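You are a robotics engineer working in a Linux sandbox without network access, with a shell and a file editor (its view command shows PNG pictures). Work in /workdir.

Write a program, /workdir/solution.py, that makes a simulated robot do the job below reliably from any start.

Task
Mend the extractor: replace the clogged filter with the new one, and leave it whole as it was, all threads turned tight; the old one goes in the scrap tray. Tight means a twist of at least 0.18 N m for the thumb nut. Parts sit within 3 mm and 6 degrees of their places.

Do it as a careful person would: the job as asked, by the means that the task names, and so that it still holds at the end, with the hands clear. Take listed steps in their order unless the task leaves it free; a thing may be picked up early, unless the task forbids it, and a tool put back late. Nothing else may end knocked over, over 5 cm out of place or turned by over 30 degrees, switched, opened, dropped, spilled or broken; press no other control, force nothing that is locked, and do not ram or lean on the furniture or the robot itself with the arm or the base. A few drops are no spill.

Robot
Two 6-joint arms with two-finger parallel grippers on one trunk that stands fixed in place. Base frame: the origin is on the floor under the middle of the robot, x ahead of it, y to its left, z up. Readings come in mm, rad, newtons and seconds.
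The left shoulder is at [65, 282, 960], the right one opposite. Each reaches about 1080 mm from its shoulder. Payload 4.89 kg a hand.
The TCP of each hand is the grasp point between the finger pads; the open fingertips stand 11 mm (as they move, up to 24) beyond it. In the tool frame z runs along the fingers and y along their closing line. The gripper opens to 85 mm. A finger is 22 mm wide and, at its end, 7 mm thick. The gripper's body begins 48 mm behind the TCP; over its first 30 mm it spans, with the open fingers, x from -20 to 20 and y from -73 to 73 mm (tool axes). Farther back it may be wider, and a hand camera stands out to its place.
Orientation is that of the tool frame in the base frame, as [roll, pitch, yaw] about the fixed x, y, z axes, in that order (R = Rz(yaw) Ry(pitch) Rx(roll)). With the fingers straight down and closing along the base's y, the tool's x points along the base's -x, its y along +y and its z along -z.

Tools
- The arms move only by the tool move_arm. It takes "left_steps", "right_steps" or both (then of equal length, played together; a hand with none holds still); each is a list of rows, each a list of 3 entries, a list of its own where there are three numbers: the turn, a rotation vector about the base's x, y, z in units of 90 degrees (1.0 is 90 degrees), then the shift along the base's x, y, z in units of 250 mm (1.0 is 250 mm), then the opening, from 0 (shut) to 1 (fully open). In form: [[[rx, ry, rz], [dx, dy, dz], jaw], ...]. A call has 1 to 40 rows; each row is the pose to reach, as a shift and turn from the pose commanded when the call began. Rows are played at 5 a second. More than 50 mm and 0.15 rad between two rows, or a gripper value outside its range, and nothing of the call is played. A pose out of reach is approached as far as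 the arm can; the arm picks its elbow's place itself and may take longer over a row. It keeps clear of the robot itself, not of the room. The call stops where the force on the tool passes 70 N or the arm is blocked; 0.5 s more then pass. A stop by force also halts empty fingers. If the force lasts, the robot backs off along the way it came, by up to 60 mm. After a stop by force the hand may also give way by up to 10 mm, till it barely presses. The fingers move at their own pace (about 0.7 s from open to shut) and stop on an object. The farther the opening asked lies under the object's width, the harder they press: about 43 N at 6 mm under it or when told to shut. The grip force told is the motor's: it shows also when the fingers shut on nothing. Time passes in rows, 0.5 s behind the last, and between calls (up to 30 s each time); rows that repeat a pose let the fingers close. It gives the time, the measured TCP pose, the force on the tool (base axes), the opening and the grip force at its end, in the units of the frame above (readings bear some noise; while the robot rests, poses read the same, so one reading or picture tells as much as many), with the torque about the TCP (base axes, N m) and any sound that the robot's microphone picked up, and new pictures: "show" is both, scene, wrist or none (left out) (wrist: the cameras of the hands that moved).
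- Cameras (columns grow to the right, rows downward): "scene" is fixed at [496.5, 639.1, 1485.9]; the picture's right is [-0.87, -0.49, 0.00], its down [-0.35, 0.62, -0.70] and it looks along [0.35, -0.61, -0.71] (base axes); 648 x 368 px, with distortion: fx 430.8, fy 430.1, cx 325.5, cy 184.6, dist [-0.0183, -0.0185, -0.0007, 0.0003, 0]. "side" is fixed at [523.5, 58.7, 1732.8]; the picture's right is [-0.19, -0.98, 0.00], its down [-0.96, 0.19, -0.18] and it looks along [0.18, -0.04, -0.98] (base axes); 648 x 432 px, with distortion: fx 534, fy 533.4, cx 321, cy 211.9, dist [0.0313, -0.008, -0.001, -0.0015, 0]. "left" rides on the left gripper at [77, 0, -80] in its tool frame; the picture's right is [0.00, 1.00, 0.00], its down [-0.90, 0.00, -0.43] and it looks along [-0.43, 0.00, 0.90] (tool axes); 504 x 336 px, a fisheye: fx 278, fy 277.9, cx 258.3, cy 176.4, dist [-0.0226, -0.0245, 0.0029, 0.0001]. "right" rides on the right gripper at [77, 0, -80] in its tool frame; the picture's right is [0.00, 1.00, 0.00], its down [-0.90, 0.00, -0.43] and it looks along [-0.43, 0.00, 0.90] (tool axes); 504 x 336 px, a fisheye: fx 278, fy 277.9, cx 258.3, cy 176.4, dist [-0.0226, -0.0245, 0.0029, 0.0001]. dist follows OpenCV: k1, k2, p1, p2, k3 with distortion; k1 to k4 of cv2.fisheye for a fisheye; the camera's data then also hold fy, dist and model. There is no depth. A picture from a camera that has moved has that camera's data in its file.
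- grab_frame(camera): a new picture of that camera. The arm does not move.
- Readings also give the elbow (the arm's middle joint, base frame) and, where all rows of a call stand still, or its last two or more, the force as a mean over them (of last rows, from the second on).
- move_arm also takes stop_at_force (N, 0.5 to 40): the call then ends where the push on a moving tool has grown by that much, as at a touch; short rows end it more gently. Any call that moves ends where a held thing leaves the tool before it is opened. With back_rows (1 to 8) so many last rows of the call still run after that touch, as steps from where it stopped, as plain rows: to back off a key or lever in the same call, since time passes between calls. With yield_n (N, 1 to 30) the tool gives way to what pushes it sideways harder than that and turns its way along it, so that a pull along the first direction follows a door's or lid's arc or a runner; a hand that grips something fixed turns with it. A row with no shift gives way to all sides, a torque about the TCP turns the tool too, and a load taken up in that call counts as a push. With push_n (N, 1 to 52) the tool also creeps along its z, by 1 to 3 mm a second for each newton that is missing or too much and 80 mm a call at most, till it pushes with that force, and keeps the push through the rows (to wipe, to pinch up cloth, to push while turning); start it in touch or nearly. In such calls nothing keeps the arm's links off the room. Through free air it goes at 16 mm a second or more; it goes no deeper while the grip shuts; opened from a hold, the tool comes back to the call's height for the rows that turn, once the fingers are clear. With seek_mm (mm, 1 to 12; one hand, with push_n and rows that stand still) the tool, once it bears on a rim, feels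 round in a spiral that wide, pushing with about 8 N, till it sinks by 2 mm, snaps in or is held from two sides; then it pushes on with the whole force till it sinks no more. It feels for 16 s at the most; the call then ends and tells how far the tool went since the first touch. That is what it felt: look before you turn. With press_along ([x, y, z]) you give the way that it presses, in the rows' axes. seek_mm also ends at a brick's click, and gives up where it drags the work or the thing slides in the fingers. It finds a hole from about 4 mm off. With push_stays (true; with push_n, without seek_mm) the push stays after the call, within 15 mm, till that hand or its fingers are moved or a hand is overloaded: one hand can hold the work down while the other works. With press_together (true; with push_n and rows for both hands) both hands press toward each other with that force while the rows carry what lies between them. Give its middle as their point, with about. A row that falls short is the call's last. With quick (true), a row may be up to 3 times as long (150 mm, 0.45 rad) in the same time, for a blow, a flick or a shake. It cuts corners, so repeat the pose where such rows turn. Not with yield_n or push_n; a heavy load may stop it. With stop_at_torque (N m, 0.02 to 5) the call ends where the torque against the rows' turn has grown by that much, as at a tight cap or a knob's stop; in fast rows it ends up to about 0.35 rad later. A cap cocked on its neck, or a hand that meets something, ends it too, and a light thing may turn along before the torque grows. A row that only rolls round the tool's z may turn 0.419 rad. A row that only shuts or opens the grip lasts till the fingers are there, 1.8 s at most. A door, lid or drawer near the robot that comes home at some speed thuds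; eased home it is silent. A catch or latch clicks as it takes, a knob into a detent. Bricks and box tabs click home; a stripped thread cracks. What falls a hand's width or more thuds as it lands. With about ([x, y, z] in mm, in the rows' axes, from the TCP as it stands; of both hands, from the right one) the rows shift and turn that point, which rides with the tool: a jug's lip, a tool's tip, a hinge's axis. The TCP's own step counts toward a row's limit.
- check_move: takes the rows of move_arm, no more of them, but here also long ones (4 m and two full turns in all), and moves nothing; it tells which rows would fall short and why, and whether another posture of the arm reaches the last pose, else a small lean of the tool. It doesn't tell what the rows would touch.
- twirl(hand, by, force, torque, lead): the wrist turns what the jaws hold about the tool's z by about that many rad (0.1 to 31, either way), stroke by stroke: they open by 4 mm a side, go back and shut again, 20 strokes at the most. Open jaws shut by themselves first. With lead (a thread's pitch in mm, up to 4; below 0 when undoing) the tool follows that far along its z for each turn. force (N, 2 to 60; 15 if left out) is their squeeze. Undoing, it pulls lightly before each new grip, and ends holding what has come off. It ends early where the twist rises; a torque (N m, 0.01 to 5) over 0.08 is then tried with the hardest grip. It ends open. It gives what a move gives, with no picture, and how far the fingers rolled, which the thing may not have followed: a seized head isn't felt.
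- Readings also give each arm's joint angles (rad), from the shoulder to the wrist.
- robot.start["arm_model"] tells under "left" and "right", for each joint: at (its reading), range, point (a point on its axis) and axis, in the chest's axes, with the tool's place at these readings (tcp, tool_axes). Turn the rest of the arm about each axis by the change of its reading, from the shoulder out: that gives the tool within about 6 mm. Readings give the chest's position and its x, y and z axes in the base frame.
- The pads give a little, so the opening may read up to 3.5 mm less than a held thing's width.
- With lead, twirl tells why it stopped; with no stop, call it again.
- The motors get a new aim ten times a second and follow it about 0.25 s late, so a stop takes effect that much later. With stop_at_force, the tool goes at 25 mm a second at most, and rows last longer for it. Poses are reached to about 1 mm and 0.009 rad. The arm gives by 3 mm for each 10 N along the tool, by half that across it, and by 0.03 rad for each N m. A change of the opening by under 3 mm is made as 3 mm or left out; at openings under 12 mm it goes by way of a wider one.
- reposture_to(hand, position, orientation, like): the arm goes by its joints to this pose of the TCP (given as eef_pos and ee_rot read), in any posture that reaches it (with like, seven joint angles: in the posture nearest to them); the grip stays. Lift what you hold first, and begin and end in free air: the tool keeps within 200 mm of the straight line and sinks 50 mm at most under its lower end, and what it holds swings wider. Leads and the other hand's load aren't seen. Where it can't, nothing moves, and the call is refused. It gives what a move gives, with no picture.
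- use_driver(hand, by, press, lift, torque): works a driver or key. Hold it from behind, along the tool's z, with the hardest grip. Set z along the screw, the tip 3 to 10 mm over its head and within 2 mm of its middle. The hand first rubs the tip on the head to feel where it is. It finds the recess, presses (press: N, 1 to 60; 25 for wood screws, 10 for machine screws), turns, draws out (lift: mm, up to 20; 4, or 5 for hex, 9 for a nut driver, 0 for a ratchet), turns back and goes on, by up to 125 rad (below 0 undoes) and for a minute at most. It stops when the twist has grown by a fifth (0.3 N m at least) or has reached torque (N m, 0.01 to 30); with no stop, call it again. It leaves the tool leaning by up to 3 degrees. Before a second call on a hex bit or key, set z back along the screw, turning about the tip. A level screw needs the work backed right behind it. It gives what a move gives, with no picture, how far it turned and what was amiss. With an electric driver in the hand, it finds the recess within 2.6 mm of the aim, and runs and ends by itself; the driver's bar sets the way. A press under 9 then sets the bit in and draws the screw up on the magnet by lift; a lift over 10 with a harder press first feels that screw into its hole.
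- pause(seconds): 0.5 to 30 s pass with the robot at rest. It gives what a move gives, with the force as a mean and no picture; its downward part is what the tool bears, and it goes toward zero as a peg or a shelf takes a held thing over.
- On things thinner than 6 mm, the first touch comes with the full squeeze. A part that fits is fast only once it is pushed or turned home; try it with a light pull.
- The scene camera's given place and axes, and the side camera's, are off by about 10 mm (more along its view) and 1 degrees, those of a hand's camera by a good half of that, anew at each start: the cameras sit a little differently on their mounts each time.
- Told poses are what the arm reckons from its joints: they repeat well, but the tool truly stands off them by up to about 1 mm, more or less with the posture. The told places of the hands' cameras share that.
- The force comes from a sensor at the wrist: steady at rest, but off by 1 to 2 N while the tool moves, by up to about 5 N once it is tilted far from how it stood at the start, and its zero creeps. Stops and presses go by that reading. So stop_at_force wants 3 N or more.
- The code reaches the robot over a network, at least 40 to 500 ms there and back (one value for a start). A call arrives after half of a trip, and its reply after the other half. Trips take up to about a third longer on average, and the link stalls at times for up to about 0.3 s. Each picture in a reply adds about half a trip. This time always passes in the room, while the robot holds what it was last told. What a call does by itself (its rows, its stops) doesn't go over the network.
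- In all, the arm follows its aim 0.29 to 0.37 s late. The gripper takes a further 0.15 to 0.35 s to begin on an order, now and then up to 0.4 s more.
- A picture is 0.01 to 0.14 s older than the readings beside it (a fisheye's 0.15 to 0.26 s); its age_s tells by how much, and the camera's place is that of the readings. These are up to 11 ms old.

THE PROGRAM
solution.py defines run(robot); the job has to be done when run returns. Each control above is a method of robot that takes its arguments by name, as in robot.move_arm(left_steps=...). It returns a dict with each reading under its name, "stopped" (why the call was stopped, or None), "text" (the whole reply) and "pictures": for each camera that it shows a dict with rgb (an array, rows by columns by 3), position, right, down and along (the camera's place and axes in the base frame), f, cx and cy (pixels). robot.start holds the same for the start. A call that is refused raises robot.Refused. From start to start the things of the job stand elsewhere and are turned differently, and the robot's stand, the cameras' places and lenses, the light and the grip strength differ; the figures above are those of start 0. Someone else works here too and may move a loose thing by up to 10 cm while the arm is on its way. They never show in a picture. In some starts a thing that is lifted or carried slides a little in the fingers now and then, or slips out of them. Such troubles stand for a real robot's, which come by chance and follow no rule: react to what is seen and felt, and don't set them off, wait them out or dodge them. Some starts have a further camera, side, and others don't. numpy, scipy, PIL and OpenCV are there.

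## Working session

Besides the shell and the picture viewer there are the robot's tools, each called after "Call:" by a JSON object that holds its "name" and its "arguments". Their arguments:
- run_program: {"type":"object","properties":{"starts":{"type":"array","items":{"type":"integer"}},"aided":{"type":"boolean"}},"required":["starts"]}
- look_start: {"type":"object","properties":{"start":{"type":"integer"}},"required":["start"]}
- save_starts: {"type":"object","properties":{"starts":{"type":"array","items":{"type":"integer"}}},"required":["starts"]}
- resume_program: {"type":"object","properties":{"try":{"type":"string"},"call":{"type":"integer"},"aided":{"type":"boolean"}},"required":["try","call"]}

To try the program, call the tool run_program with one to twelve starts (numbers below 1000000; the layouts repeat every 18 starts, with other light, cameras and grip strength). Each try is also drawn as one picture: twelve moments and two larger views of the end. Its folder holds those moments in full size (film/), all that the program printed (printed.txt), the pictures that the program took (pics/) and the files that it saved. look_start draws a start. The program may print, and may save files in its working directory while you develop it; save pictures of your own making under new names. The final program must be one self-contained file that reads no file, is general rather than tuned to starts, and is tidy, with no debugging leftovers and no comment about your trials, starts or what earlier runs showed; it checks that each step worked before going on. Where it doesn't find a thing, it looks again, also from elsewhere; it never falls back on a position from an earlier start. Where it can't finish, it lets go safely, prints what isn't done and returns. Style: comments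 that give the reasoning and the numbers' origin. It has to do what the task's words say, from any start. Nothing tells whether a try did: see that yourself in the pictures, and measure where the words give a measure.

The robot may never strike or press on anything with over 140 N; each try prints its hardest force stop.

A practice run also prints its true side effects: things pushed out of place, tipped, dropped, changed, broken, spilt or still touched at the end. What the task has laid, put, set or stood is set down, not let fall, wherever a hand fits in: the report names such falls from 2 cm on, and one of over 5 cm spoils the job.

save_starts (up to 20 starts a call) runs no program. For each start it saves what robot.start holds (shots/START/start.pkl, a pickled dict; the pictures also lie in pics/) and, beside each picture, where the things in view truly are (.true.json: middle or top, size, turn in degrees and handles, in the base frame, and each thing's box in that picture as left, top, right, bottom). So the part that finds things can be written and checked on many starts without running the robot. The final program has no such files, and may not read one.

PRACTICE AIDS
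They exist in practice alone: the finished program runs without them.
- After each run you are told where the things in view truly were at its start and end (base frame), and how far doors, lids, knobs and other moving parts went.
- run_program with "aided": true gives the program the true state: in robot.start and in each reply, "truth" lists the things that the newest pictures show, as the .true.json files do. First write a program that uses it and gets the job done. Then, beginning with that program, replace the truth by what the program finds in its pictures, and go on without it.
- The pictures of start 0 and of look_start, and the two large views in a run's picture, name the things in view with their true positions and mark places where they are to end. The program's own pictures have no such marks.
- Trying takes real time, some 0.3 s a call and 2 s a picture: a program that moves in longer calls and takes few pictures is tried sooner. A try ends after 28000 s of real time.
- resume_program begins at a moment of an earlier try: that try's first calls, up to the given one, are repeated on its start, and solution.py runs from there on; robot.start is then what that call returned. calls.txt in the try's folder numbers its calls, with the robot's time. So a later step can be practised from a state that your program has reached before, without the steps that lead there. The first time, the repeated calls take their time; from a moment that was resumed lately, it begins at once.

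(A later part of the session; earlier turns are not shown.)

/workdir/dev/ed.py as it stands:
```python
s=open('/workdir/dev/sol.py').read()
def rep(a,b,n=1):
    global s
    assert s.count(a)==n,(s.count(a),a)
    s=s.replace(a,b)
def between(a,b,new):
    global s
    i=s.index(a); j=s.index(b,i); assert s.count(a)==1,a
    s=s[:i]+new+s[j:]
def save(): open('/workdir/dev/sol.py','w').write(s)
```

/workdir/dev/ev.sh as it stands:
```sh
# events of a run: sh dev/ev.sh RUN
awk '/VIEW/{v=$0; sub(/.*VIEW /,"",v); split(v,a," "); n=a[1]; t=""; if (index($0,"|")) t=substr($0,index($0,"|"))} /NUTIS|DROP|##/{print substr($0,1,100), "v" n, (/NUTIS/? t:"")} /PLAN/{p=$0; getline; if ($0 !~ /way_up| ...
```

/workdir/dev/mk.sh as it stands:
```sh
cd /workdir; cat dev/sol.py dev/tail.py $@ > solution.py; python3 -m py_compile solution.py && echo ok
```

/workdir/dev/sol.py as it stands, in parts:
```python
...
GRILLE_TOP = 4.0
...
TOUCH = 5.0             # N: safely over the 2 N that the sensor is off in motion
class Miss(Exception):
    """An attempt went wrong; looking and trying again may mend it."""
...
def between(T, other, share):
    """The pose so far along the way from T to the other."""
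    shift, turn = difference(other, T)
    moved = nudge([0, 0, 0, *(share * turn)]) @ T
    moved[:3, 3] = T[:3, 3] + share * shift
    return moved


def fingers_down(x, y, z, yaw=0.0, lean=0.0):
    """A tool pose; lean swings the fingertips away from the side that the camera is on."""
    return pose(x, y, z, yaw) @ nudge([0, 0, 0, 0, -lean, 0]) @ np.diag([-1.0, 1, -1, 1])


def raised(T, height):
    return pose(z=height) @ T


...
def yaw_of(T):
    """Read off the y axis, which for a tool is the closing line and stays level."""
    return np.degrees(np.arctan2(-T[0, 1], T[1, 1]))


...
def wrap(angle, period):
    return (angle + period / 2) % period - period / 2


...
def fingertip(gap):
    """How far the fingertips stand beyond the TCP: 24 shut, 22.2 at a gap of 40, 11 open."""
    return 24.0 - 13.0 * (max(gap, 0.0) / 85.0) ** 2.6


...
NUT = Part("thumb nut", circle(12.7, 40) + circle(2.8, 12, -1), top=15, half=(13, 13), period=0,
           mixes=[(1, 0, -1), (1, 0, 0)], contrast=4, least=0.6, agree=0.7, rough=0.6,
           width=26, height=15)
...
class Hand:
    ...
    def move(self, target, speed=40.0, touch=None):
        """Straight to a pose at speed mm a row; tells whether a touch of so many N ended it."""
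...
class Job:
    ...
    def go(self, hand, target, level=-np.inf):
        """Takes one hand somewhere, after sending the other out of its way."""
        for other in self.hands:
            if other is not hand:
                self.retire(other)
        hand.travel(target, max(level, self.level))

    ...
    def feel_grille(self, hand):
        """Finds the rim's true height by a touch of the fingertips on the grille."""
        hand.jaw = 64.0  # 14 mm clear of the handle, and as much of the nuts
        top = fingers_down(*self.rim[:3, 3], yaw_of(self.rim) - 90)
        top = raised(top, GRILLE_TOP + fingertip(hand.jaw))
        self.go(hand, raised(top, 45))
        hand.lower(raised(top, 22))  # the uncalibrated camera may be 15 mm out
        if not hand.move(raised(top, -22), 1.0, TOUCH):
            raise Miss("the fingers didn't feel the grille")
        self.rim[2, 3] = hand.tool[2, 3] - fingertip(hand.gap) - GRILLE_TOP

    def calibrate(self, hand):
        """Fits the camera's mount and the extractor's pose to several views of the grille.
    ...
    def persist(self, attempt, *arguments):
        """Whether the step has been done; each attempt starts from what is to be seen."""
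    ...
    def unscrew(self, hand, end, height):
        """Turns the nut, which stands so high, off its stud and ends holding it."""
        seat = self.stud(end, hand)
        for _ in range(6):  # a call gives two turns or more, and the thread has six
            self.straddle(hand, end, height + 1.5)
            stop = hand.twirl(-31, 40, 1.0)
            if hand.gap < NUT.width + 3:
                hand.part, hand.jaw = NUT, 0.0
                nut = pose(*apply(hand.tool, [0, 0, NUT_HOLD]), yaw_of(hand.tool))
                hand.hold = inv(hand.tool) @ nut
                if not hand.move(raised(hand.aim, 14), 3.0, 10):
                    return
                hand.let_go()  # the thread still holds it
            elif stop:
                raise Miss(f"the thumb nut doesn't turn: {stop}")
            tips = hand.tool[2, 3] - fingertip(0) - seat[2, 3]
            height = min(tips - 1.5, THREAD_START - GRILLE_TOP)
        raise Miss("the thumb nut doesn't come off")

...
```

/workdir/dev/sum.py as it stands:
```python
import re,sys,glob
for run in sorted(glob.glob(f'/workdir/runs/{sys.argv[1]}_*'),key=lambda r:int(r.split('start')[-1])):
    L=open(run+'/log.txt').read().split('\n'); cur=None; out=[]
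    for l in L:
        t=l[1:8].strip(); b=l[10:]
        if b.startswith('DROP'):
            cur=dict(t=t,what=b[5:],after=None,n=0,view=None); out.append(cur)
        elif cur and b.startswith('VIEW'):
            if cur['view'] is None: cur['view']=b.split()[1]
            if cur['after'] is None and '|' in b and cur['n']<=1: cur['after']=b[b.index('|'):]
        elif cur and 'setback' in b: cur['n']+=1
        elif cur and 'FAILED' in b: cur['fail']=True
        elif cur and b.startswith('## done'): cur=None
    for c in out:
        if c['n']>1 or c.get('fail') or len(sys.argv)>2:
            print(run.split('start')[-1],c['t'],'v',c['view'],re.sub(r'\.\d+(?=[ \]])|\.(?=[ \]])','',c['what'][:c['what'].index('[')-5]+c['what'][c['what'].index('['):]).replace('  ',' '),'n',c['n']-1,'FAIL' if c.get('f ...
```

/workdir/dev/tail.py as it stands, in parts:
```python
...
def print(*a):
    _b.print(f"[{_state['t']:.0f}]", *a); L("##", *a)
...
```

Call:
{"name": "run_program", "arguments": {"starts": [60,61,62,63,64,65,66,67], "aided": true}}

```text
start 60: the program ran to its end; ended at 2066 s after 487 calls; force stops 0; side effects: none; picture: runs/024_start60/film.png
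truly, at the start (base frame, mm): new filter middle [738.0, 211.0, 753.0], turned -108.0 degrees; filter grille middle [807.0, 30.0, 832.0], turned -90.0 degrees; thumb nut middle [807.0, 96.0, 831.0], turned -90.0 degrees; thumb nut middle [807.0, -35.0, 831.0], turned -90.0 degrees; clogged filter middle [807.0, 30.0, 803.0], turned -90.0 degrees; scrap tray top [842.0, -195.0, 744.0], turned -90.0 degrees
truly, at the end (base frame, mm): new filter middle [807.0, 30.0, 803.0], turned 90.0 degrees; filter grille middle [807.0, 30.0, 832.0], turned -90.0 degrees; thumb nut middle [807.0, 96.0, 831.0], turned -71.0 degrees; thumb nut middle [807.0, -35.0, 831.0], turned -16.0 degrees; clogged filter middle [841.0, -195.0, 757.0], turned 0.0 degrees; scrap tray top [842.0, -195.0, 744.0], turned -90.0 degrees
[16] done: find the extractor
[45] done: calibrate the left camera
[78] done: calibrate the right camera
[96] done: find the scrap tray
[111] done: find the new filter
[470]   setback: the thumb nut slipped out of the fingers (injected)
[534] done: take off the first thumb nut
[757]   setback: the thumb nut slipped out of the fingers (injected)
[895] done: take off the second thumb nut
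[930]   setback: the grille slipped out of the fingers (injected)
[982] done: take off the grille
[1034]   setback: the clogged filter slipped out of the fingers (injected)
[1164] done: put the clogged filter in the scrap tray
[1200]   setback: the new filter slipped out of the fingers (injected)
[1267] done: fit the new filter
[1312]   setback: the grille slipped out of the fingers (injected)
[1383] done: fit the grille
[1442]   setback: the thumb nut slipped out of the fingers (injected)
[1758] done: fit and tighten the first thumb nut
[1820]   setback: the thumb nut slipped out of the fingers (injected)
[2062] done: fit and tighten the second thumb nut

start 61: the program ran to its end; ended at 1993 s after 507 calls; force stops 0; side effects: none; picture: runs/024_start61/film.png
truly, at the start (base frame, mm): new filter middle [800.0, 335.0, 753.0], turned 104.0 degrees; filter grille middle [857.0, 80.0, 832.0], turned -90.0 degrees; thumb nut middle [857.0, 146.0, 831.0], turned -90.0 degrees; thumb nut middle [857.0, 15.0, 831.0], turned -90.0 degrees; clogged filter middle [857.0, 80.0, 803.0], turned -90.0 degrees; scrap tray top [892.0, -145.0, 744.0], turned -90.0 degrees
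truly, at the end (base frame, mm): new filter middle [857.0, 80.0, 803.0], turned 90.0 degrees; filter grille middle [857.0, 79.0, 832.0], turned -90.0 degrees; thumb nut middle [857.0, 145.0, 831.0], turned -48.0 degrees; thumb nut middle [857.0, 15.0, 831.0], turned -25.0 degrees; clogged filter middle [892.0, -146.0, 757.0], turned -180.0 degrees; scrap tray top [892.0, -145.0, 744.0], turned -90.0 degrees
[25] done: find the extractor
[53] done: calibrate the left camera
[89] done: calibrate the right camera
[106] done: find the scrap tray
[122] done: find the new filter
[347]   setback: the thumb nut slipped out of the fingers (injected)
[411] done: take off the first thumb nut
[630]   setback: the thumb nut slipped out of the fingers (injected)
[775] done: take off the second thumb nut
[810]   setback: the grille slipped out of the fingers (injected)
[876] done: take off the grille
[925]   setback: the clogged filter slipped out of the fingers (injected)
[997] done: put the clogged filter in the scrap tray
[1036]   setback: the new filter slipped out of the fingers (injected)
[1088] done: fit the new filter
[1133]   setback: the grille slipped out of the fingers (injected)
[1205] done: fit the grille
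[1254]   setback: the thumb nut slipped out of the fingers (injected)
[1306]   setback: the left arm fell short: stopped in row 2 (left hand): the held thing left the tool; the commanded pose is now the measured one
[1623] done: fit and tighten the first thumb nut
[1671]   setback: the thumb nut slipped out of the fingers (injected)
[1989] done: fit and tighten the second thumb nut

start 62: the program ran to its end; ended at 2886 s after 547 calls; force stops 0; side effects: fx clogged was dropped, not set down; picture: runs/024_start62/film.png
truly, at the start (base frame, mm): new filter middle [781.0, 346.0, 753.0], turned -22.0 degrees; filter grille middle [807.0, 130.0, 832.0], turned -90.0 degrees; thumb nut middle [807.0, 196.0, 831.0], turned -90.0 degrees; thumb nut middle [807.0, 65.0, 831.0], turned -90.0 degrees; clogged filter middle [807.0, 130.0, 803.0], turned -90.0 degrees; scrap tray top [842.0, -95.0, 744.0], turned -90.0 degrees; scrap tray middle [842.0, -95.0, 754.0], turned -90.0 degrees
truly, at the end (base frame, mm): new filter middle [781.0, 346.0, 753.0], turned -22.0 degrees; filter grille middle [687.0, -44.0, 752.0], turned -90.0 degrees; thumb nut middle [673.0, 196.0, 748.0], turned -135.0 degrees; thumb nut middle [672.0, 108.0, 748.0], turned -76.0 degrees; clogged filter middle [809.0, -35.0, 766.0], turned 92.0 degrees; scrap tray top [842.0, -95.0, 744.0], turned -90.0 degrees
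[15] done: find the extractor
[41] done: calibrate the left camera
[73] done: calibrate the right camera
[89] done: find the scrap tray
[105] done: find the new filter
[426]   setback: the thumb nut slipped out of the fingers (injected)
[577]   setback: the fingers didn't get hold of the thumb nut
[840] done: take off the first thumb nut
[1148]   setback: the thumb nut slipped out of the fingers (injected)
[1282] done: take off the second thumb nut
[1314]   setback: the grille slipped out of the fingers (injected)
[1371] done: take off the grille
[1420]   setback: the clogged filter slipped out of the fingers (injected)
[1622]   setback: the clogged filter isn't to be seen
[1840]   setback: the clogged filter isn't to be seen
[2038]   setback: the clogged filter isn't to be seen
[2220]   setback: the clogged filter isn't to be seen
[2416]   setback: the clogged filter isn't to be seen
[2664]   setback: the clogged filter isn't to be seen
[2870]   setback: the clogged filter isn't to be seen
[2883] FAILED scrap_old_filter ()
[2883] NOT done: put the clogged filter in the scrap tray
[2883] NOT done: fit the new filter
[2883] NOT done: fit the grille
[2883] NOT done: fit and tighten the first thumb nut
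[2883] NOT done: fit and tighten the second thumb nut

start 63: the program ran to its end; ended at 610 s after 160 calls; force stops 0; side effects: none; picture: runs/024_start63/film.png
truly, at the start (base frame, mm): new filter middle [720.0, 339.0, 753.0], turned 82.0 degrees; filter grille middle [807.0, 130.0, 832.0], turned -90.0 degrees; thumb nut middle [807.0, 196.0, 831.0], turned -90.0 degrees; thumb nut middle [807.0, 65.0, 831.0], turned -90.0 degrees; clogged filter middle [807.0, 130.0, 803.0], turned -90.0 degrees; scrap tray top [842.0, -95.0, 744.0], turned -90.0 degrees; scrap tray middle [842.0, -95.0, 754.0], turned -90.0 degrees
truly, at the end (base frame, mm): new filter middle [720.0, 339.0, 753.0], turned 82.0 degrees; filter grille middle [807.0, 130.0, 832.0], turned -90.0 degrees; thumb nut middle [695.0, -48.0, 753.0], turned -30.0 degrees; thumb nut middle [807.0, 64.0, 831.0], turned -90.0 degrees; clogged filter middle [807.0, 130.0, 803.0], turned -90.0 degrees; scrap tray top [842.0, -95.0, 744.0], turned -90.0 degrees
[16] done: find the extractor
[44] done: calibrate the left camera
[76] done: calibrate the right camera
[93] done: find the scrap tray
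[108] done: find the new filter
[159]   setback: the thumb nut slipped out of the fingers
[290]   setback: the thumb nut slipped out of the fingers
[341]   setback: the thumb nut slipped out of the fingers
[357]   setback: the thumb nut slipped out of the fingers
[370]   setback: the thumb nut slipped out of the fingers
[438]   setback: the thumb nut slipped out of the fingers
[495]   setback: the left arm fell short: out of reach
[600]   setback: the right arm fell short: out of reach
[605] FAILED take_off_nut (1,)
[605] NOT done: take off the first thumb nut
[605] NOT done: take off the second thumb nut
[605] NOT done: take off the grille
[605] NOT done: put the clogged filter in the scrap tray
[605] NOT done: fit the new filter
[605] NOT done: fit the grille
[605] NOT done: fit and tighten the first thumb nut
[605] NOT done: fit and tighten the second thumb nut

start 64: the program ran to its end; ended at 2088 s after 562 calls; force stops 0; side effects: none; picture: runs/024_start64/film.png
truly, at the start (base frame, mm): new filter middle [799.0, 148.0, 753.0], turned 129.0 degrees; filter grille middle [857.0, -70.0, 832.0], turned -90.0 degrees; thumb nut middle [857.0, -4.0, 831.0], turned -90.0 degrees; thumb nut middle [857.0, -135.0, 831.0], turned -90.0 degrees; clogged filter middle [857.0, -70.0, 803.0], turned -90.0 degrees; scrap tray top [892.0, -295.0, 744.0], turned -90.0 degrees; scrap tray middle [892.0, -295.0, 754.0], turned -90.0 degrees
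truly, at the end (base frame, mm): new filter middle [857.0, -70.0, 803.0], turned 90.0 degrees; filter grille middle [858.0, -70.0, 832.0], turned -90.0 degrees; thumb nut middle [857.0, -4.0, 831.0], turned -125.0 degrees; thumb nut middle [857.0, -135.0, 831.0], turned -139.0 degrees; clogged filter middle [892.0, -295.0, 757.0], turned 180.0 degrees; scrap tray top [892.0, -295.0, 744.0], turned -90.0 degrees
[28] done: find the extractor
[65] done: calibrate the left camera
[99] done: calibrate the right camera
[106] done: find the scrap tray
[121] done: find the new filter
[349]   setback: the thumb nut slipped out of the fingers (injected)
[419] done: take off the first thumb nut
[643]   setback: the thumb nut slipped out of the fingers (injected)
[881] done: take off the second thumb nut
[911]   setback: the grille slipped out of the fingers (injected)
[975] done: take off the grille
[1013]   setback: the clogged filter slipped out of the fingers (injected)
[1070] done: put the clogged filter in the scrap tray
[1111]   setback: the new filter slipped out of the fingers (injected)
[1176] done: fit the new filter
[1212]   setback: the grille slipped out of the fingers (injected)
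[1267] done: fit the grille
[1328]   setback: the thumb nut slipped out of the fingers (injected)
[1627] done: fit and tighten the first thumb nut
[1686]   setback: the thumb nut slipped out of the fingers (injected)
[2084] done: fit and tighten the second thumb nut

start 65: the program ran to its end; ended at 2103 s after 536 calls; force stops 0; side effects: none; picture: runs/024_start65/film.png
truly, at the start (base frame, mm): new filter middle [785.0, 269.0, 753.0], turned -28.0 degrees; filter grille middle [857.0, 80.0, 832.0], turned -90.0 degrees; thumb nut middle [857.0, 146.0, 831.0], turned -90.0 degrees; thumb nut middle [857.0, 15.0, 831.0], turned -90.0 degrees; clogged filter middle [857.0, 80.0, 803.0], turned -90.0 degrees; scrap tray top [892.0, -145.0, 744.0], turned -90.0 degrees
truly, at the end (base frame, mm): new filter middle [857.0, 80.0, 803.0], turned -90.0 degrees; filter grille middle [857.0, 80.0, 832.0], turned -90.0 degrees; thumb nut middle [857.0, 146.0, 831.0], turned -74.0 degrees; thumb nut middle [857.0, 15.0, 831.0], turned -168.0 degrees; clogged filter middle [892.0, -144.0, 757.0], turned -90.0 degrees; scrap tray top [892.0, -145.0, 744.0], turned -90.0 degrees
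[21] done: find the extractor
[49] done: calibrate the left camera
[84] done: calibrate the right camera
[102] done: find the scrap tray
[115] done: find the new filter
[332]   setback: the thumb nut slipped out of the fingers (injected)
[464] done: take off the first thumb nut
[768]   setback: the thumb nut slipped out of the fingers (injected)
[845] done: take off the second thumb nut
[877]   setback: the grille slipped out of the fingers (injected)
[933] done: take off the grille
[981]   setback: the clogged filter slipped out of the fingers (injected)
[1053] done: put the clogged filter in the scrap tray
[1089]   setback: the new filter slipped out of the fingers (injected)
[1146] done: fit the new filter
[1189]   setback: the grille slipped out of the fingers (injected)
[1254] done: fit the grille
[1300]   setback: the thumb nut slipped out of the fingers (injected)
[1734] done: fit and tighten the first thumb nut
[1783]   setback: the thumb nut slipped out of the fingers (injected)
[2099] done: fit and tighten the second thumb nut

start 66: the program ran to its end; ended at 2390 s after 590 calls; force stops 0; side effects: none; picture: runs/024_start66/film.png
truly, at the start (base frame, mm): new filter middle [830.0, 177.0, 753.0], turned 74.0 degrees; filter grille middle [857.0, -20.0, 832.0], turned -90.0 degrees; thumb nut middle [857.0, 46.0, 831.0], turned -90.0 degrees; thumb nut middle [857.0, -85.0, 831.0], turned -90.0 degrees; clogged filter middle [857.0, -20.0, 803.0], turned -90.0 degrees; scrap tray top [892.0, -245.0, 744.0], turned -90.0 degrees; scrap tray middle [892.0, -245.0, 754.0], turned -90.0 degrees
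truly, at the end (base frame, mm): new filter middle [857.0, -20.0, 803.0], turned 90.0 degrees; filter grille middle [857.0, -19.0, 832.0], turned -90.0 degrees; thumb nut middle [857.0, 46.0, 831.0], turned 102.0 degrees; thumb nut middle [857.0, -85.0, 831.0], turned -165.0 degrees; clogged filter middle [891.0, -245.0, 757.0], turned -89.0 degrees; scrap tray top [892.0, -245.0, 744.0], turned -90.0 degrees
[17] done: find the extractor
[57] done: calibrate the left camera
[96] done: calibrate the right camera
[105] done: find the scrap tray
[122] done: find the new filter
[342]   setback: the thumb nut slipped out of the fingers (injected)
[415] done: take off the first thumb nut
[740]   setback: the thumb nut slipped out of the fingers (injected)
[915]   setback: the thumb nut slipped out of the fingers
[991] done: take off the second thumb nut
[1028]   setback: the grille slipped out of the fingers (injected)
[1104] done: take off the grille
[1146]   setback: the clogged filter slipped out of the fingers (injected)
[1208] done: put the clogged filter in the scrap tray
[1249]   setback: the new filter slipped out of the fingers (injected)
[1309] done: fit the new filter
[1354]   setback: the grille slipped out of the fingers (injected)
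[1426] done: fit the grille
[1498]   setback: the thumb nut slipped out of the fingers (injected)
[1899] done: fit and tighten the first thumb nut
[1962]   setback: the thumb nut slipped out of the fingers (injected)
[2385] done: fit and tighten the second thumb nut

start 67: the program ran to its end; ended at 2119 s after 545 calls; force stops 0; side effects: none; picture: runs/024_start67/film.png
truly, at the start (base frame, mm): new filter middle [850.0, 242.0, 753.0], turned 77.0 degrees; filter grille middle [857.0, 30.0, 832.0], turned -90.0 degrees; thumb nut middle [857.0, 96.0, 831.0], turned -90.0 degrees; thumb nut middle [857.0, -35.0, 831.0], turned -90.0 degrees; clogged filter middle [857.0, 30.0, 803.0], turned -90.0 degrees; scrap tray top [892.0, -195.0, 744.0], turned -90.0 degrees; scrap tray middle [892.0, -195.0, 754.0], turned -90.0 degrees
truly, at the end (base frame, mm): new filter middle [857.0, 30.0, 803.0], turned 90.0 degrees; filter grille middle [857.0, 30.0, 832.0], turned -90.0 degrees; thumb nut middle [857.0, 95.0, 831.0], turned -106.0 degrees; thumb nut middle [857.0, -35.0, 831.0], turned 65.0 degrees; clogged filter middle [891.0, -195.0, 757.0], turned 0.0 degrees; scrap tray top [892.0, -195.0, 744.0], turned -90.0 degrees
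[14] done: find the extractor
[41] done: calibrate the left camera
[75] done: calibrate the right camera
[92] done: find the scrap tray
[106] done: find the new filter
[324]   setback: the thumb nut slipped out of the fingers (injected)
[559] done: take off the first thumb nut
[812]   setback: the thumb nut slipped out of the fingers (injected)
[874] done: take off the second thumb nut
[906]   setback: the grille slipped out of the fingers (injected)
[956] done: take off the grille
[1009]   setback: the clogged filter slipped out of the fingers (injected)
[1137] done: put the clogged filter in the scrap tray
[1172]   setback: the new filter slipped out of the fingers (injected)
[1244] done: fit the new filter
[1288]   setback: the grille slipped out of the fingers (injected)
[1357] done: fit the grille
[1401]   setback: the thumb nut slipped out of the fingers (injected)
[1816] done: fit and tighten the first thumb nut
[1875]   setback: the thumb nut slipped out of the fingers (injected)
[2115] done: fit and tighten the second thumb nut
```

```bash
cd /workdir && cp dev/sol.py solution.py && python3 dev/sum.py 024
```

```text
61 1249.6 v 99 thumb nut [-7 62 30] n 1  | mb nut [837, 126, 830] y-68 t22
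62 419.3 v 21 thumb nut [-127  65  30] n 1  | mb nut [678, 237, 747] y-36 t180
62 1416.4 v 78 clogged filter [ 16 -106  30 ] n 7 FAIL | filter [809, -35, 766] y92 t180
66 733.4 v 34 thumb nut [-68  4 29] n 1  | mb nut [765, 4, 753] y-9 t90
```

```bash
cd /workdir; cmp solution.py dev/sol.py; awk -F'[][]' '$2+0>108 && $2+0<175' runs/024_start63/log.txt | cut -c1-230; echo ...; sh dev/ev.sh 024_start63 | tail -n +6
```

```text
[  112.9]   look_from>go l 675.6 129.7 1029.1 | -180.0 0.1 -180.0 F 0.5 0.0 -0.2 T 0.01 g 85.0  
[  112.9] VIEW 19 find_room look_from
[  112.9] PARK 19 [('grille', array([687.42, -46.17])), ('thumb nut', array([670.98, 193.67]))]
[  116.1]   nut_height>go l 806.1 194.0 897.4 | 179.6 -0.1 180.0 F 0.9 0.0 0.7 T 0.02 g 39.9  
[  116.1] VIEW 20 g nut_height
[  116.1] NUTH 20 0.6871502081182825
[  119.0]   straddle>lower l 806.4 194.3 859.2 | -179.9 0.1 -180.0 F 0.6 -0.4 0.2 T 0.02 g 39.9  
[  156.6]   unscrew>twirl l 806.0 194.9 864.2 | -179.9 0.1 139.9 F 0.3 0.2 0.6 T 0.0 g 0.0 the grip shut on nothing ['fingers rolled: -5.585', 'strokes: 3']
[  158.6]   take_off_nut>unscrew l 805.6 194.9 877.9 | -179.9 0.1 139.9 F 0.6 0.1 0.0 T 0.01 g 0.0  
[  158.6] ##   setback: the thumb nut slipped out of the fingers
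[  160.3]   recover>set_jaw l 805.6 194.9 877.9 | -179.9 0.1 139.9 F 0.6 0.0 -0.1 T 0.0 g 11.9  
[  161.8]   recover>rise l 806.0 195.1 913.7 | -179.9 0.1 139.9 F 0.6 0.5 -0.1 T 0.02 g 11.9  
[  161.8] RECOVERED
[  164.8]   look_from>go l 675.8 129.1 1029.1 | -179.9 -0.1 180.0 F 1.0 0.3 -0.2 T 0.02 g 85.0  
[  164.8] VIEW 21 find_room look_from
[  164.8] PARK 21 [('grille', array([687.42, -46.17])), ('thumb nut', array([670.98, 193.67]))]
[  167.1]   nut_height>go l 805.7 195.0 897.5 | 179.9 -0.2 179.9 F 0.9 -0.4 0.0 T 0.01 g 40.2  
[  167.1] VIEW 22 g nut_height
[  167.1] NUTH 22 1.488062855968451
[  169.9]   straddle>lower l 805.9 195.0 858.9 | 179.9 -0.1 179.9 F 0.6 0.4 0.3 T 0.05 g 40.2  
...
[ 158] ## setback: the thumb nut slipped out of the fingers v20 
[ 290] ## setback: the thumb nut slipped out of the fingers v22 
[ 341] ## setback: the thumb nut slipped out of the fingers v24 
[ 357] ## setback: the thumb nut slipped out of the fingers v26 
[ 370] ## setback: the thumb nut slipped out of the fingers v28 
[ 438] ## setback: the thumb nut slipped out of the fingers v30 
[ 458] NUTIS LUMP [803 193 833] yaw 0 tilt 0 v36 | mb nut [805, 193, 838] y100 t32
[ 458] PLAN left tilt 0 0 post [136 -7 7] [146 -27 -3] goal [685 -46 749] yaw -29 tilt 0.0
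[ 494] ## setback: the left arm fell short: out of reach v36 
[ 516] NUTIS ASIDE [807 180 833 ] yaw 89 tilt 0 v42 | mb nut [809, 184, 837] y-178 t91
[ 516] PLAN left tilt 0 0 post [128 -8 67] [146 -27 -3] goal [685 -46 749] yaw 0 tilt 0.0
[ 580] NUTIS ASIDE [686 -51 749 ] yaw 59 tilt 0 v45 | mb nut [689, -48, 753] y149 t90
[ 580] PLAN right tilt 25 55 post [293 13 44] [150 3 -48] goal [685 -46 761] yaw -59 tilt 80.0
[ 600] ## setback: the right arm fell short: out of reach v45 
[ 605] ## FAILED take_off_nut (1,) v45 
[ 605] ## NOT done: take off the first thumb nut v45 
[ 605] ## NOT done: take off the second thumb nut v45 
[ 605] ## NOT done: take off the grille v45 
[ 605] ## NOT done: put the clogged filter in the scrap tray v45 
[ 605] ## NOT done: fit the new filter v45 
[ 605] ## NOT done: fit the grille v45 
[ 605] ## NOT done: fit and tighten the first thumb nut v45 
[ 605] ## NOT done: fit and tighten the second thumb nut v45 
```

```bash
cd /workdir && grep -B7 -E "setback" runs/024_start63/log.txt | grep -vE "DET|VIEW" | cut -c1-200 | tail -n +8
```

```text
--
[  167.1] NUTH 22 1.488062855968451
[  169.9]   straddle>lower l 805.9 195.0 858.9 | 179.9 -0.1 179.9 F 0.6 0.4 0.3 T 0.05 g 40.2  
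[  239.9]   unscrew>twirl l 806.2 194.5 862.4 | -179.5 0.5 -40.2 F 0.6 0.5 0.4 T 0.02 g 38.5  ['fingers rolled: -15.01', 'strokes: 6']
[  241.0]   straddle>lower l 806.3 194.5 862.5 | -179.7 0.0 -40.2 F 0.7 0.2 0.3 T 0.01 g 38.5  
[  288.0]   unscrew>twirl l 806.3 194.7 867.7 | -179.7 0.5 139.6 F 0.6 0.1 1.2 T 0.03 g 0.0 the grip shut on nothing ['fingers rolled: -6.283', 'strokes: 3']
[  290.0]   take_off_nut>unscrew l 805.9 194.7 881.2 | -179.7 0.5 139.6 F 0.3 -0.2 -0.3 T 0.0 g 0.0  
[  290.0] ##   setback: the thumb nut slipped out of the fingers
--
[  296.2] PARK 23 [('grille', array([687.42, -46.17])), ('thumb nut', array([670.98, 193.67]))]
[  298.4]   nut_height>go l 806.3 195.1 896.8 | 179.9 -0.3 -179.8 F 0.1 -0.2 0.4 T 0.01 g 39.5  
[  298.4] NUTH 24 4.927554948266334
[  301.2]   straddle>lower l 806.4 194.7 863.8 | 179.9 -0.2 -179.8 F 0.5 -0.2 0.8 T 0.02 g 39.5  
[  339.2]   unscrew>twirl l 806.5 195.4 868.4 | -179.5 0.0 140.1 F 0.6 -0.1 -0.1 T 0.02 g 0.0 the grip shut on nothing ['fingers rolled: -5.585', 'strokes: 3']
[  341.1]   take_off_nut>unscrew l 806.8 195.2 882.2 | -179.5 0.0 140.1 F 0.5 -0.3 -0.2 T 0.03 g 0.0  
[  341.1] ##   setback: the thumb nut slipped out of the fingers
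--
[  347.4] PARK 25 [('grille', array([687.42, -46.17])), ('thumb nut', array([670.98, 193.67]))]
[  349.7]   nut_height>go l 806.3 195.4 897.8 | -180.0 0.1 179.9 F 0.8 0.3 0.5 T 0.01 g 39.5  
[  349.7] NUTH 26 6.09665562496059
[  352.3]   straddle>lower l 806.1 195.3 865.2 | 179.9 0.1 179.9 F 0.6 0.3 0.5 T 0.03 g 39.5  
[  355.1]   unscrew>twirl l 804.7 194.6 868.3 | 179.9 0.1 179.9 F 0.5 0.1 0.9 T 0.03 g 0.0 the grip shut on nothing ['fingers rolled: 0.0', 'strokes: 0']
[  357.0]   take_off_nut>unscrew l 804.7 194.8 882.5 | -180.0 0.1 179.9 F 0.4 -0.2 0.0 T 0.0 g 0.0  
[  357.0] ##   setback: the thumb nut slipped out of the fingers
--
[  362.5] PARK 27 [('grille', array([685.42, -46.19])), ('thumb nut', array([670.98, 193.67]))]
[  364.9]   nut_height>go l 806.7 195.6 897.5 | -180.0 0.2 179.9 F 0.0 0.1 0.7 T 0.03 g 40.2  
[  364.9] NUTH 28 6.0803296991484785
[  367.6]   straddle>lower l 806.5 194.8 865.1 | -180.0 0.2 179.9 F 1.0 -0.1 0.3 T 0.04 g 40.2  
[  369.2]   unscrew>twirl l 806.2 195.1 868.4 | -180.0 0.2 179.9 F 1.1 -0.4 1.2 T 0.04 g 0.0 the grip shut on nothing ['fingers rolled: 0.0', 'strokes: 0']
[  370.2]   take_off_nut>unscrew l 806.9 195.8 874.5 | -180.0 0.2 179.9 F 0.5 -0.4 0.0 T 0.03 g 0.0 row 3 (left hand): the held thing left the tool; the commanded pose is 
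[  370.2] ##   setback: the thumb nut slipped out of the fingers
--
[  375.4] PARK 29 [('grille', array([685.42, -46.19])), ('thumb nut', array([670.98, 193.67]))]
[  377.8]   nut_height>go l 805.8 195.3 897.3 | 179.9 0.0 179.9 F 0.3 -0.1 0.0 T 0.01 g 39.9  
[  377.8] NUTH 30 5.4363339297617586
[  380.4]   straddle>lower l 806.3 194.2 864.2 | 179.9 0.0 179.9 F 0.5 -0.2 0.3 T 0.01 g 39.9  
[  436.2]   unscrew>twirl l 808.2 196.2 875.0 | 180.0 0.5 140.0 F 0.7 0.0 0.8 T 0.02 g 0.0 the grip shut on nothing ['fingers rolled: -8.727', 'strokes: 4']
[  438.2]   take_off_nut>unscrew l 808.2 196.3 888.2 | 180.0 0.5 140.0 F 0.7 0.1 0.2 T 0.03 g 0.0  
[  438.2] ##   setback: the thumb nut slipped out of the fingers
--
[  458.4] NUTIS LUMP [803.73 193.17 833.42] yaw 0.00 tilt 0.0
[  458.4] PLAN left tilt 0 0 post [136.  -7.   7.] [146. -27.  -3.] goal [685.42 -46.19 749.42] yaw -29.42 tilt 0.0
[  488.4]   pick>go l 803.3 193.2 897.0 | 179.8 0.1 179.7 F 0.1 0.7 0.5 T 0.03 g 44.8  
[  489.7]   pick>lower l 803.3 193.3 890.9 | 179.8 0.1 179.7 F 0.5 0.1 0.5 T 0.04 g 44.8  
[  492.7]   upright_nut>pick l 803.8 193.6 861.7 | -179.8 0.2 -179.8 F 0.4 -0.1 0.5 T 0.04 g 44.8  
[  494.6]   pick>set_jaw l 804.3 188.1 865.8 | -178.8 0.3 179.8 F 0.1 -12.9 6.9 T -0.04 g 13.3  
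[  494.6] ##   setback: the left arm fell short: out of reach
--
[  587.0]   pick>go r 683.5 -68.5 885.4 | -179.8 20.9 -145.3 F 0.5 0.3 -0.1 T -0.01 g 44.1  
[  588.7]   pick>go r 683.0 -57.7 886.2 | -179.9 24.9 -119.9 F 0.9 -0.6 -0.4 T 0.04 g 44.1  
[  591.5]   pick>lower r 683.1 -57.9 845.1 | -179.9 24.9 -120.0 F 0.1 0.5 0.3 T -0.02 g 44.1  
[  593.6]   pick>lower r 682.8 -57.8 815.4 | -179.9 24.9 -120.0 F 0.8 -0.4 0.2 T 0.04 g 44.1  
[  595.1]   pick>lower r 682.4 -57.2 809.7 | -179.9 24.9 -120.5 F 0.5 -0.3 0.1 T 0.03 g 44.1  
[  598.1]   upright_nut>pick r 682.3 -57.2 780.8 | -179.9 24.9 -120.5 F 0.5 -0.4 -0.1 T 0.02 g 44.1  
[  600.1]   pick>set_jaw r 683.3 -58.1 787.4 | -180.0 25.5 -120.5 F -1.5 -3.5 14.4 T 0.01 g 0.0  
[  600.1] ##   setback: the right arm fell short: out of reach
```

```bash
cd /workdir && head -24 runs/024_start63/log.txt | cut -c1-210; grep CAL runs/024_start63/log.txt; echo; grep -h FEEL runs/0{14,15,16,17,18,21,24}_*/log.txt | sed 's/.*\[//; s/\].*//' | awk '{print $3}' | sort -n | paste -sd' '; echo; grep -h -E "feel_grille [lr] .*TOUCH" runs/0{18,21,24}_*/log.txt | sed 's/.* F //; s/ T .*//' | paste -sd'|'
```

```text
[    1.8]   go>retire l 560.3 400.1 1059.9 | 180.0 -0.1 180.0 F 0.2 -0.2 0.2 T 0.02 g 85.0  
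[    3.7]   look_from>go r 719.6 0.1 1003.5 | -180.0 -0.1 -180.0 F -0.1 0.3 0.1 T 0.01 g 85.0  
[    3.7] VIEW 0 find_extractor look_from
[    3.7] DET 0 find_extractor grille [807.33 118.9  813.22] yaw 90.04 tilt 0.8 ERR [  0.47 -11.01  -6.78] 0.0 tilt 0
[    8.3]   go>retire r 559.7 -400.2 1060.3 | 179.9 0.0 -180.0 F 0.1 0.4 0.6 T 0.0 g 85.0  
[   11.5]   feel_grille>go l 807.5 118.2 879.9 | 179.9 -0.1 180.0 F 0.4 0.2 0.3 T 0.02 g 64.4  
[   13.4]   feel_grille>lower l 807.4 118.5 857.3 | 180.0 0.0 180.0 F 0.5 -0.1 0.2 T 0.04 g 64.4  
[   16.2]   find_extractor>feel_grille l 807.5 118.7 851.1 | -179.9 0.0 180.0 F 0.5 0.0 1.4 T 0.01 g 64.4 row 11 (left hand): TOUCH; the commanded pose now lies on the row's li 
[   16.2] FEEL left [807.33 118.9  829.42] yaw 90.04 tilt 0.0
[   16.2] ## done: find the extractor
[   17.7]   go>rise l 807.1 118.7 883.1 | 180.0 0.0 180.0 F 0.3 -0.4 0.2 T 0.01 g 85.0  
[   19.1]   look_from>go l 806.8 118.7 959.2 | 180.0 0.0 180.0 F 0.2 -0.3 0.4 T 0.0 g 85.0  
[   19.1] VIEW 1 calibrate look_from
[   19.1] DET 1 calibrate grille [805.81 127.4  815.82] yaw 90.15 tilt 0.7 ERR [-1.25 -2.47 -4.18] 0.2 tilt 0
[   23.7]   look_from>go l 807.5 183.9 899.2 | 179.7 -0.1 95.0 F 0.2 -0.6 0.6 T 0.03 g 85.0  
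[   23.7] VIEW 2 calibrate look_from
[   23.7] DET 2 calibrate grille [805.14 129.21 816.47] yaw 90.11 tilt 0.7 ERR [-1.71 -0.78 -3.53] 0.1 tilt 0
[   28.1]   look_from>go l 807.3 184.0 899.1 | 179.9 0.0 -179.8 F 0.4 -0.1 0.3 T 0.01 g 85.0  
[   28.1] VIEW 3 calibrate look_from
[   28.1] DET 3 calibrate grille [806.11 128.08 816.62] yaw 90.10 tilt 0.7 ERR [-0.92 -1.76 -3.38] 0.1 tilt 0
[   31.0]   look_from>go l 846.6 118.8 899.3 | 179.9 0.0 -179.9 F 0.5 0.3 0.6 T 0.01 g 85.0  
[   31.0] VIEW 4 calibrate look_from
[   31.0] DET 4 calibrate grille [806.02 127.86 816.19] yaw 90.15 tilt 0.5 ERR [-1.   -2.03 -3.81] 0.2 tilt 0
[   33.8]   look_from>go l 806.8 53.9 900.0 | 179.9 0.0 -179.9 F 0.4 0.2 0.0 T 0.01 g 85.0  
[   43.7] CAL left [805.89 129.43 829.42] yaw 89.81 tilt 0.0 [ 76.71   0.1  -93.26] cast 0.035
[   76.5] CAL right [805.65 129.04 829.42] yaw 90.58 tilt 0.0 [ 78.82   8.72 -92.63] cast 0.060

819.12 819.12 819.22 819.22 819.29 819.34 819.39 819.42 819.44 819.52 819.54 819.57 819.72 819.72 819.72 819.74 819.74 819.82 819.82 819.84 819.84 819.92 819.94 819.94 819.94 819.99 820.02 820.02 820.02 820.02 820.04 820.04 820.04 820.04 820.04 820.07 820.09 820.12 820.22 820.22 820.22 820.24 820.32 820.32 820.34 820.34 820.42 820.79 822.59 829.42

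0.2 0.6 1.2|-0.5 0.6 0.9|-0.2 0.2 1.3|-0.1 -0.2 1.7|0.0 0.1 1.9|-0.2 -0.3 1.0|-0.4 0.9 1.4|-0.1 0.0 1.0|0.0 -0.2 1.0|-1.1 0.3 1.3|0.6 -0.5 1.6|0.2 0.0 1.4|-0.2 0.2 1.4|-0.8 -1.1 0.9|-1.0 -0.3 1.6|-0.3 0.7 1.7|0.3 0.7 0.8|-0.9 0.0 1.1|0.5 -0.5 0.8|0.4 -0.6 1.3|0.4 0.0 1.2|-0.6 -1.0 1.0|-0.1 0.2 1.8|0.5 0.0 1.4|-0.2 -0.3 1.8|0.2 -0.4 1.0|-0.3 0.1 1.0|0.1 -0.6 0.9
```

```bash
cd /workdir && f=$(grep -l "FEEL.*822.59" runs/0*/log.txt); echo $f; grep -E "DET 0|feel_grille|CAL" $f | cut -c1-170; echo; grep -h "DET 0 find_extractor" runs/0{14,15,16,17,18,21,24}_*/log.txt | sed 's/.*ERR \[//; s/\].*//' | awk '{x=$1<0?-$1:$1; y=$2<0?-$2:$2; z=$3<0?-$3:$3; if(x>X)X=x; if(y>Y)Y=y; if(z>Z)Z=z} END{print "max first-look error",X,Y,Z,NR}'; echo; grep -B6 -A10 "setback: the left arm fell" runs/024_start61/log.txt | cut -c1-200; echo; grep -h "left the tool" runs/0{14,15,16,17,18,21,24}_*/log.txt | grep -v "##" | sed 's/.* g //' | awk '{print $1}' | sort -n | paste -sd' '; echo; grep -h -B1 ">seek" runs/024_*/log.txt | cut -c1-210
```

```text
runs/014_start11/log.txt
[   12.7]   feel_grille>go l 857.2 88.8 876.0 | -180.0 -0.1 -180.0 F 0.0 0.0 0.1 T -0.01 g 64.4  
[   14.9]   feel_grille>lower l 857.1 89.1 853.7 | -180.0 0.0 -180.0 F 0.2 -0.1 -0.6 T 0.01 g 64.4  
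[   18.2]   find_extractor>feel_grille l 857.5 88.2 844.4 | -179.9 -0.1 -180.0 F -0.4 -3.1 -1.6 T 0.0 g 63.9 row 12 (left hand): TOUCH; the commanded pose now lies on the
[   41.0] CAL left [856.8   80.39 822.59] yaw 89.88 tilt 0.0 [ 79.61  -8.43 -91.81]
[   71.0] CAL right [856.4   79.27 822.59] yaw 90.16 tilt 0.0 [ 77.79   1.48 -76.42]

max first-look error 10.07 11.01 16.77 38

[ 1272.7] PLAN left tilt 0 0 post [ 84. -12. -18.] [ 78. -28.  -2.] goal [735.19 -92.1  739.39] yaw -0.01 tilt 0.0
[ 1298.8]   pick>go l 837.0 122.8 887.5 | -179.8 0.0 150.0 F -1.0 -0.1 -0.2 T -0.01 g 44.4  
[ 1300.3]   pick>lower l 837.2 122.7 880.8 | -179.9 0.0 150.0 F -1.4 -0.2 0.6 T -0.02 g 44.4  
[ 1303.1]   upright_nut>pick l 836.9 122.6 857.1 | -179.9 0.0 150.0 F -1.8 -1.1 1.1 T -0.02 g 44.4 row 11 (left hand): TOUCH; the commanded pose now lies on the row's li 
[ 1304.3]   upright_nut>pick l 837.1 122.4 859.4 | -179.9 0.0 150.0 F -1.3 -0.2 0.0 T -0.01 g 44.4  
[ 1306.5]   pick>set_jaw l 837.6 123.0 863.4 | 179.9 0.0 150.1 F -0.5 -0.4 1.2 T 0.01 g 0.0 row 2 (left hand): the held thing left the tool; the commanded pose is 
[ 1306.5] ##   setback: the left arm fell short: stopped in row 2 (left hand): the held thing left the tool; the commanded pose is now the measured one
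[ 1308.4]   recover>set_jaw l 837.5 123.1 863.5 | 179.9 0.0 150.1 F -0.8 -0.1 0.4 T -0.01 g 12.0  
[ 1310.1]   recover>rise l 837.5 123.0 902.9 | 179.9 0.0 150.1 F -1.8 -0.5 -0.7 T -0.04 g 12.0  
[ 1310.1] RECOVERED
[ 1312.1]   nut_height>go l 856.6 145.8 887.8 | 179.9 -0.1 179.9 F -1.6 -0.5 0.1 T -0.02 g 40.0  
[ 1312.1] VIEW 104 g nut_height | mb nut [835.0, 125.0, 830.0] y-66.0 t22
[ 1315.1]   nut_height>go l 856.6 145.8 887.4 | 179.8 0.1 -120.0 F -1.6 0.0 0.2 T 0.0 g 40.0  
[ 1315.1] VIEW 105 g nut_height | mb nut [835.0, 125.0, 830.0] y-66.0 t22
[ 1315.1] NUTH 105 None
[ 1317.7]   look_from>go l 836.4 123.4 983.6 | -179.9 0.2 -149.8 F -1.2 -0.2 -0.7 T -0.01 g 85.2  
[ 1317.7] VIEW 106 survey look_from | mb nut [835.0, 125.0, 830.0] y-66.0 t22

0.0 0.0 0.0 0.0 0.0 0.0 0.0 0.0 0.0 0.0 0.0 0.0 0.0 0.0 0.0 0.0 0.0 0.0 0.0 0.0 0.0 0.0 0.0 0.0 0.0 0.0 0.0 0.0 0.0 0.0 0.0 0.0 0.0 0.0 0.0 0.0
```

```bash
cd /workdir && cat > /tmp/e.py <<'EOF'
exec(open('/workdir/dev/ed.py').read())
between('''        """Finds the rim's true height by a touch of the fingertips on the grille."""''',
        '''            raise Miss("the fingers didn't feel the grille")''',
'''        """Finds the rim's true height by a touch of the fingertips on the grille.

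        The uncalibrated camera may be 15 mm out sideways and 20 in height. So the fingers
        straddle the handle's thin side, 28 mm clear of it and 40 mm clear of the nuts.
        """
        hand.jaw = 64.0
        top = fingers_down(*self.rim[:3, 3], wrap(yaw_of(self.rim), 180))
        top = raised(top, GRILLE_TOP + fingertip(hand.jaw))
        self.go(hand, raised(top, 45))
        if not hand.move(raised(top, -30), 1.0, TOUCH):
''')
rep("            if hand.gap < NUT.width + 3:\n", "            if abs(hand.gap - NUT.width) < 3:\n")
save()
EOF
python3 /tmp/e.py; awk 'length>100{print FILENAME": "FNR": "length}' dev/sol.py
cat > dev/feel.py <<'EOF'


def _run(robot):
    job = Job(robot)
    job.persist(job.find_extractor)
    print(job.rim[:3, 3])
EOF
sh dev/mk.sh dev/feel.py; grep -n -A16 "def feel_grille" dev/sol.py
```

```text
ok
782:    def feel_grille(self, hand):
783-        """Finds the rim's true height by a touch of the fingertips on the grille.
784-
785-        The uncalibrated camera may be 15 mm out sideways and 20 in height. So the fingers
786-        straddle the handle's thin side, 28 mm clear of it and 40 mm clear of the nuts.
787-        """
788-        hand.jaw = 64.0
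789-        top = fingers_down(*self.rim[:3, 3], wrap(yaw_of(self.rim), 180))
790-        top = raised(top, GRILLE_TOP + fingertip(hand.jaw))
791-        self.go(hand, raised(top, 45))
792-        if not hand.move(raised(top, -30), 1.0, TOUCH):
793-            raise Miss("the fingers didn't feel the grille")
794-        self.rim[2, 3] = hand.tool[2, 3] - fingertip(hand.gap) - GRILLE_TOP
795-
796-    def calibrate(self, hand):
797-        """Fits the camera's mount and the extractor's pose to several views of the grille.
798-
```

Call:
{"name": "run_program", "arguments": {"starts": [63,11,64,66,68], "aided": true}}

```text
start 63: the program ran to its end; ended at 24 s after 7 calls; force stops 0; side effects: fx grille is still touched; picture: runs/025_start63/film.png
truly, at the start (base frame, mm): new filter middle [720.0, 339.0, 753.0], turned 82.0 degrees; filter grille middle [807.0, 130.0, 832.0], turned -90.0 degrees; thumb nut middle [807.0, 196.0, 831.0], turned -90.0 degrees; thumb nut middle [807.0, 65.0, 831.0], turned -90.0 degrees; clogged filter middle [807.0, 130.0, 803.0], turned -90.0 degrees; scrap tray top [842.0, -95.0, 744.0], turned -90.0 degrees; scrap tray middle [842.0, -95.0, 754.0], turned -90.0 degrees
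truly, at the end (base frame, mm): new filter middle [720.0, 339.0, 753.0], turned 82.0 degrees; filter grille middle [807.0, 130.0, 832.0], turned -90.0 degrees; thumb nut middle [807.0, 196.0, 831.0], turned -90.0 degrees; thumb nut middle [807.0, 65.0, 831.0], turned -90.0 degrees; clogged filter middle [807.0, 130.0, 803.0], turned -90.0 degrees; scrap tray top [842.0, -95.0, 744.0], turned -90.0 degrees; extractor leaflet middle [1036.0, 137.0, 873.0], turned -90.0 degrees; scrap tray middle [842.0, -95.0, 754.0], turned -90.0 degrees
[24] [807.33 118.91 820.42]

start 11: the program ran to its end; ended at 24 s after 7 calls; force stops 0; side effects: fx grille is still touched; picture: runs/025_start11/film.png
truly, at the start (base frame, mm): new filter middle [785.0, 269.0, 753.0], turned -28.0 degrees; filter grille middle [857.0, 80.0, 832.0], turned -90.0 degrees; thumb nut middle [857.0, 146.0, 831.0], turned -90.0 degrees; thumb nut middle [857.0, 15.0, 831.0], turned -90.0 degrees; clogged filter middle [857.0, 80.0, 803.0], turned -90.0 degrees; scrap tray top [892.0, -145.0, 744.0], turned -90.0 degrees
truly, at the end (base frame, mm): new filter middle [785.0, 269.0, 753.0], turned -28.0 degrees; filter grille middle [857.0, 80.0, 832.0], turned -90.0 degrees; thumb nut middle [857.0, 146.0, 831.0], turned -90.0 degrees; thumb nut middle [857.0, 15.0, 831.0], turned -90.0 degrees; clogged filter middle [857.0, 80.0, 803.0], turned -90.0 degrees; scrap tray top [892.0, -145.0, 744.0], turned -90.0 degrees; extractor leaflet middle [1094.0, 31.0, 873.0], turned -90.0 degrees; scrap tray middle [892.0, -145.0, 754.0], turned -90.0 degrees
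[24] [857.2   89.37 819.62]

start 64: the program ran to its end; ended at 33 s after 12 calls; force stops 0; side effects: fx grille is still touched; picture: runs/025_start64/film.png
truly, at the start (base frame, mm): new filter middle [799.0, 148.0, 753.0], turned 129.0 degrees; filter grille middle [857.0, -70.0, 832.0], turned -90.0 degrees; thumb nut middle [857.0, -4.0, 831.0], turned -90.0 degrees; thumb nut middle [857.0, -135.0, 831.0], turned -90.0 degrees; clogged filter middle [857.0, -70.0, 803.0], turned -90.0 degrees; scrap tray top [892.0, -295.0, 744.0], turned -90.0 degrees; scrap tray middle [892.0, -295.0, 754.0], turned -90.0 degrees
truly, at the end (base frame, mm): new filter middle [799.0, 148.0, 753.0], turned 129.0 degrees; filter grille middle [857.0, -70.0, 832.0], turned -90.0 degrees; thumb nut middle [857.0, -4.0, 831.0], turned -90.0 degrees; thumb nut middle [857.0, -135.0, 831.0], turned -90.0 degrees; clogged filter middle [857.0, -70.0, 803.0], turned -90.0 degrees; scrap tray top [892.0, -295.0, 744.0], turned -90.0 degrees; extractor leaflet middle [1092.0, -135.0, 873.0], turned -89.0 degrees; scrap tray middle [892.0, -295.0, 754.0], turned -90.0 degrees
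[33] [867.26 -74.21 819.79]

start 66: the program ran to its end; ended at 21 s after 5 calls; force stops 0; side effects: fx grille is still touched; picture: runs/025_start66/film.png
truly, at the start (base frame, mm): new filter middle [830.0, 177.0, 753.0], turned 74.0 degrees; filter grille middle [857.0, -20.0, 832.0], turned -90.0 degrees; thumb nut middle [857.0, 46.0, 831.0], turned -90.0 degrees; thumb nut middle [857.0, -85.0, 831.0], turned -90.0 degrees; clogged filter middle [857.0, -20.0, 803.0], turned -90.0 degrees; scrap tray top [892.0, -245.0, 744.0], turned -90.0 degrees; scrap tray middle [892.0, -245.0, 754.0], turned -90.0 degrees
truly, at the end (base frame, mm): new filter middle [830.0, 177.0, 753.0], turned 74.0 degrees; filter grille middle [857.0, -20.0, 832.0], turned -90.0 degrees; thumb nut middle [857.0, 46.0, 831.0], turned -90.0 degrees; thumb nut middle [857.0, -85.0, 831.0], turned -90.0 degrees; clogged filter middle [857.0, -20.0, 803.0], turned -90.0 degrees; scrap tray top [892.0, -245.0, 744.0], turned -90.0 degrees; extractor leaflet middle [1087.0, -64.0, 873.0], turned -91.0 degrees; scrap tray middle [892.0, -245.0, 754.0], turned -90.0 degrees
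[21] [861.18 -16.48 820.02]

start 68: the program ran to its end; ended at 25 s after 6 calls; force stops 0; side effects: fx grille is still touched; picture: runs/025_start68/film.png
truly, at the start (base frame, mm): new filter middle [751.0, 303.0, 753.0], turned 87.0 degrees; filter grille middle [857.0, 130.0, 832.0], turned -90.0 degrees; thumb nut middle [857.0, 196.0, 831.0], turned -90.0 degrees; thumb nut middle [857.0, 65.0, 831.0], turned -90.0 degrees; clogged filter middle [857.0, 130.0, 803.0], turned -90.0 degrees; scrap tray top [892.0, -95.0, 744.0], turned -90.0 degrees
truly, at the end (base frame, mm): new filter middle [751.0, 303.0, 753.0], turned 87.0 degrees; filter grille middle [857.0, 130.0, 832.0], turned -90.0 degrees; thumb nut middle [857.0, 195.0, 831.0], turned -90.0 degrees; thumb nut middle [857.0, 64.0, 831.0], turned -90.0 degrees; clogged filter middle [857.0, 130.0, 803.0], turned -90.0 degrees; scrap tray top [892.0, -95.0, 744.0], turned -90.0 degrees; extractor leaflet middle [1083.0, 105.0, 873.0], turned -90.0 degrees; scrap tray middle [892.0, -95.0, 754.0], turned -90.0 degrees
[25] [852.91 123.68 819.72]
```

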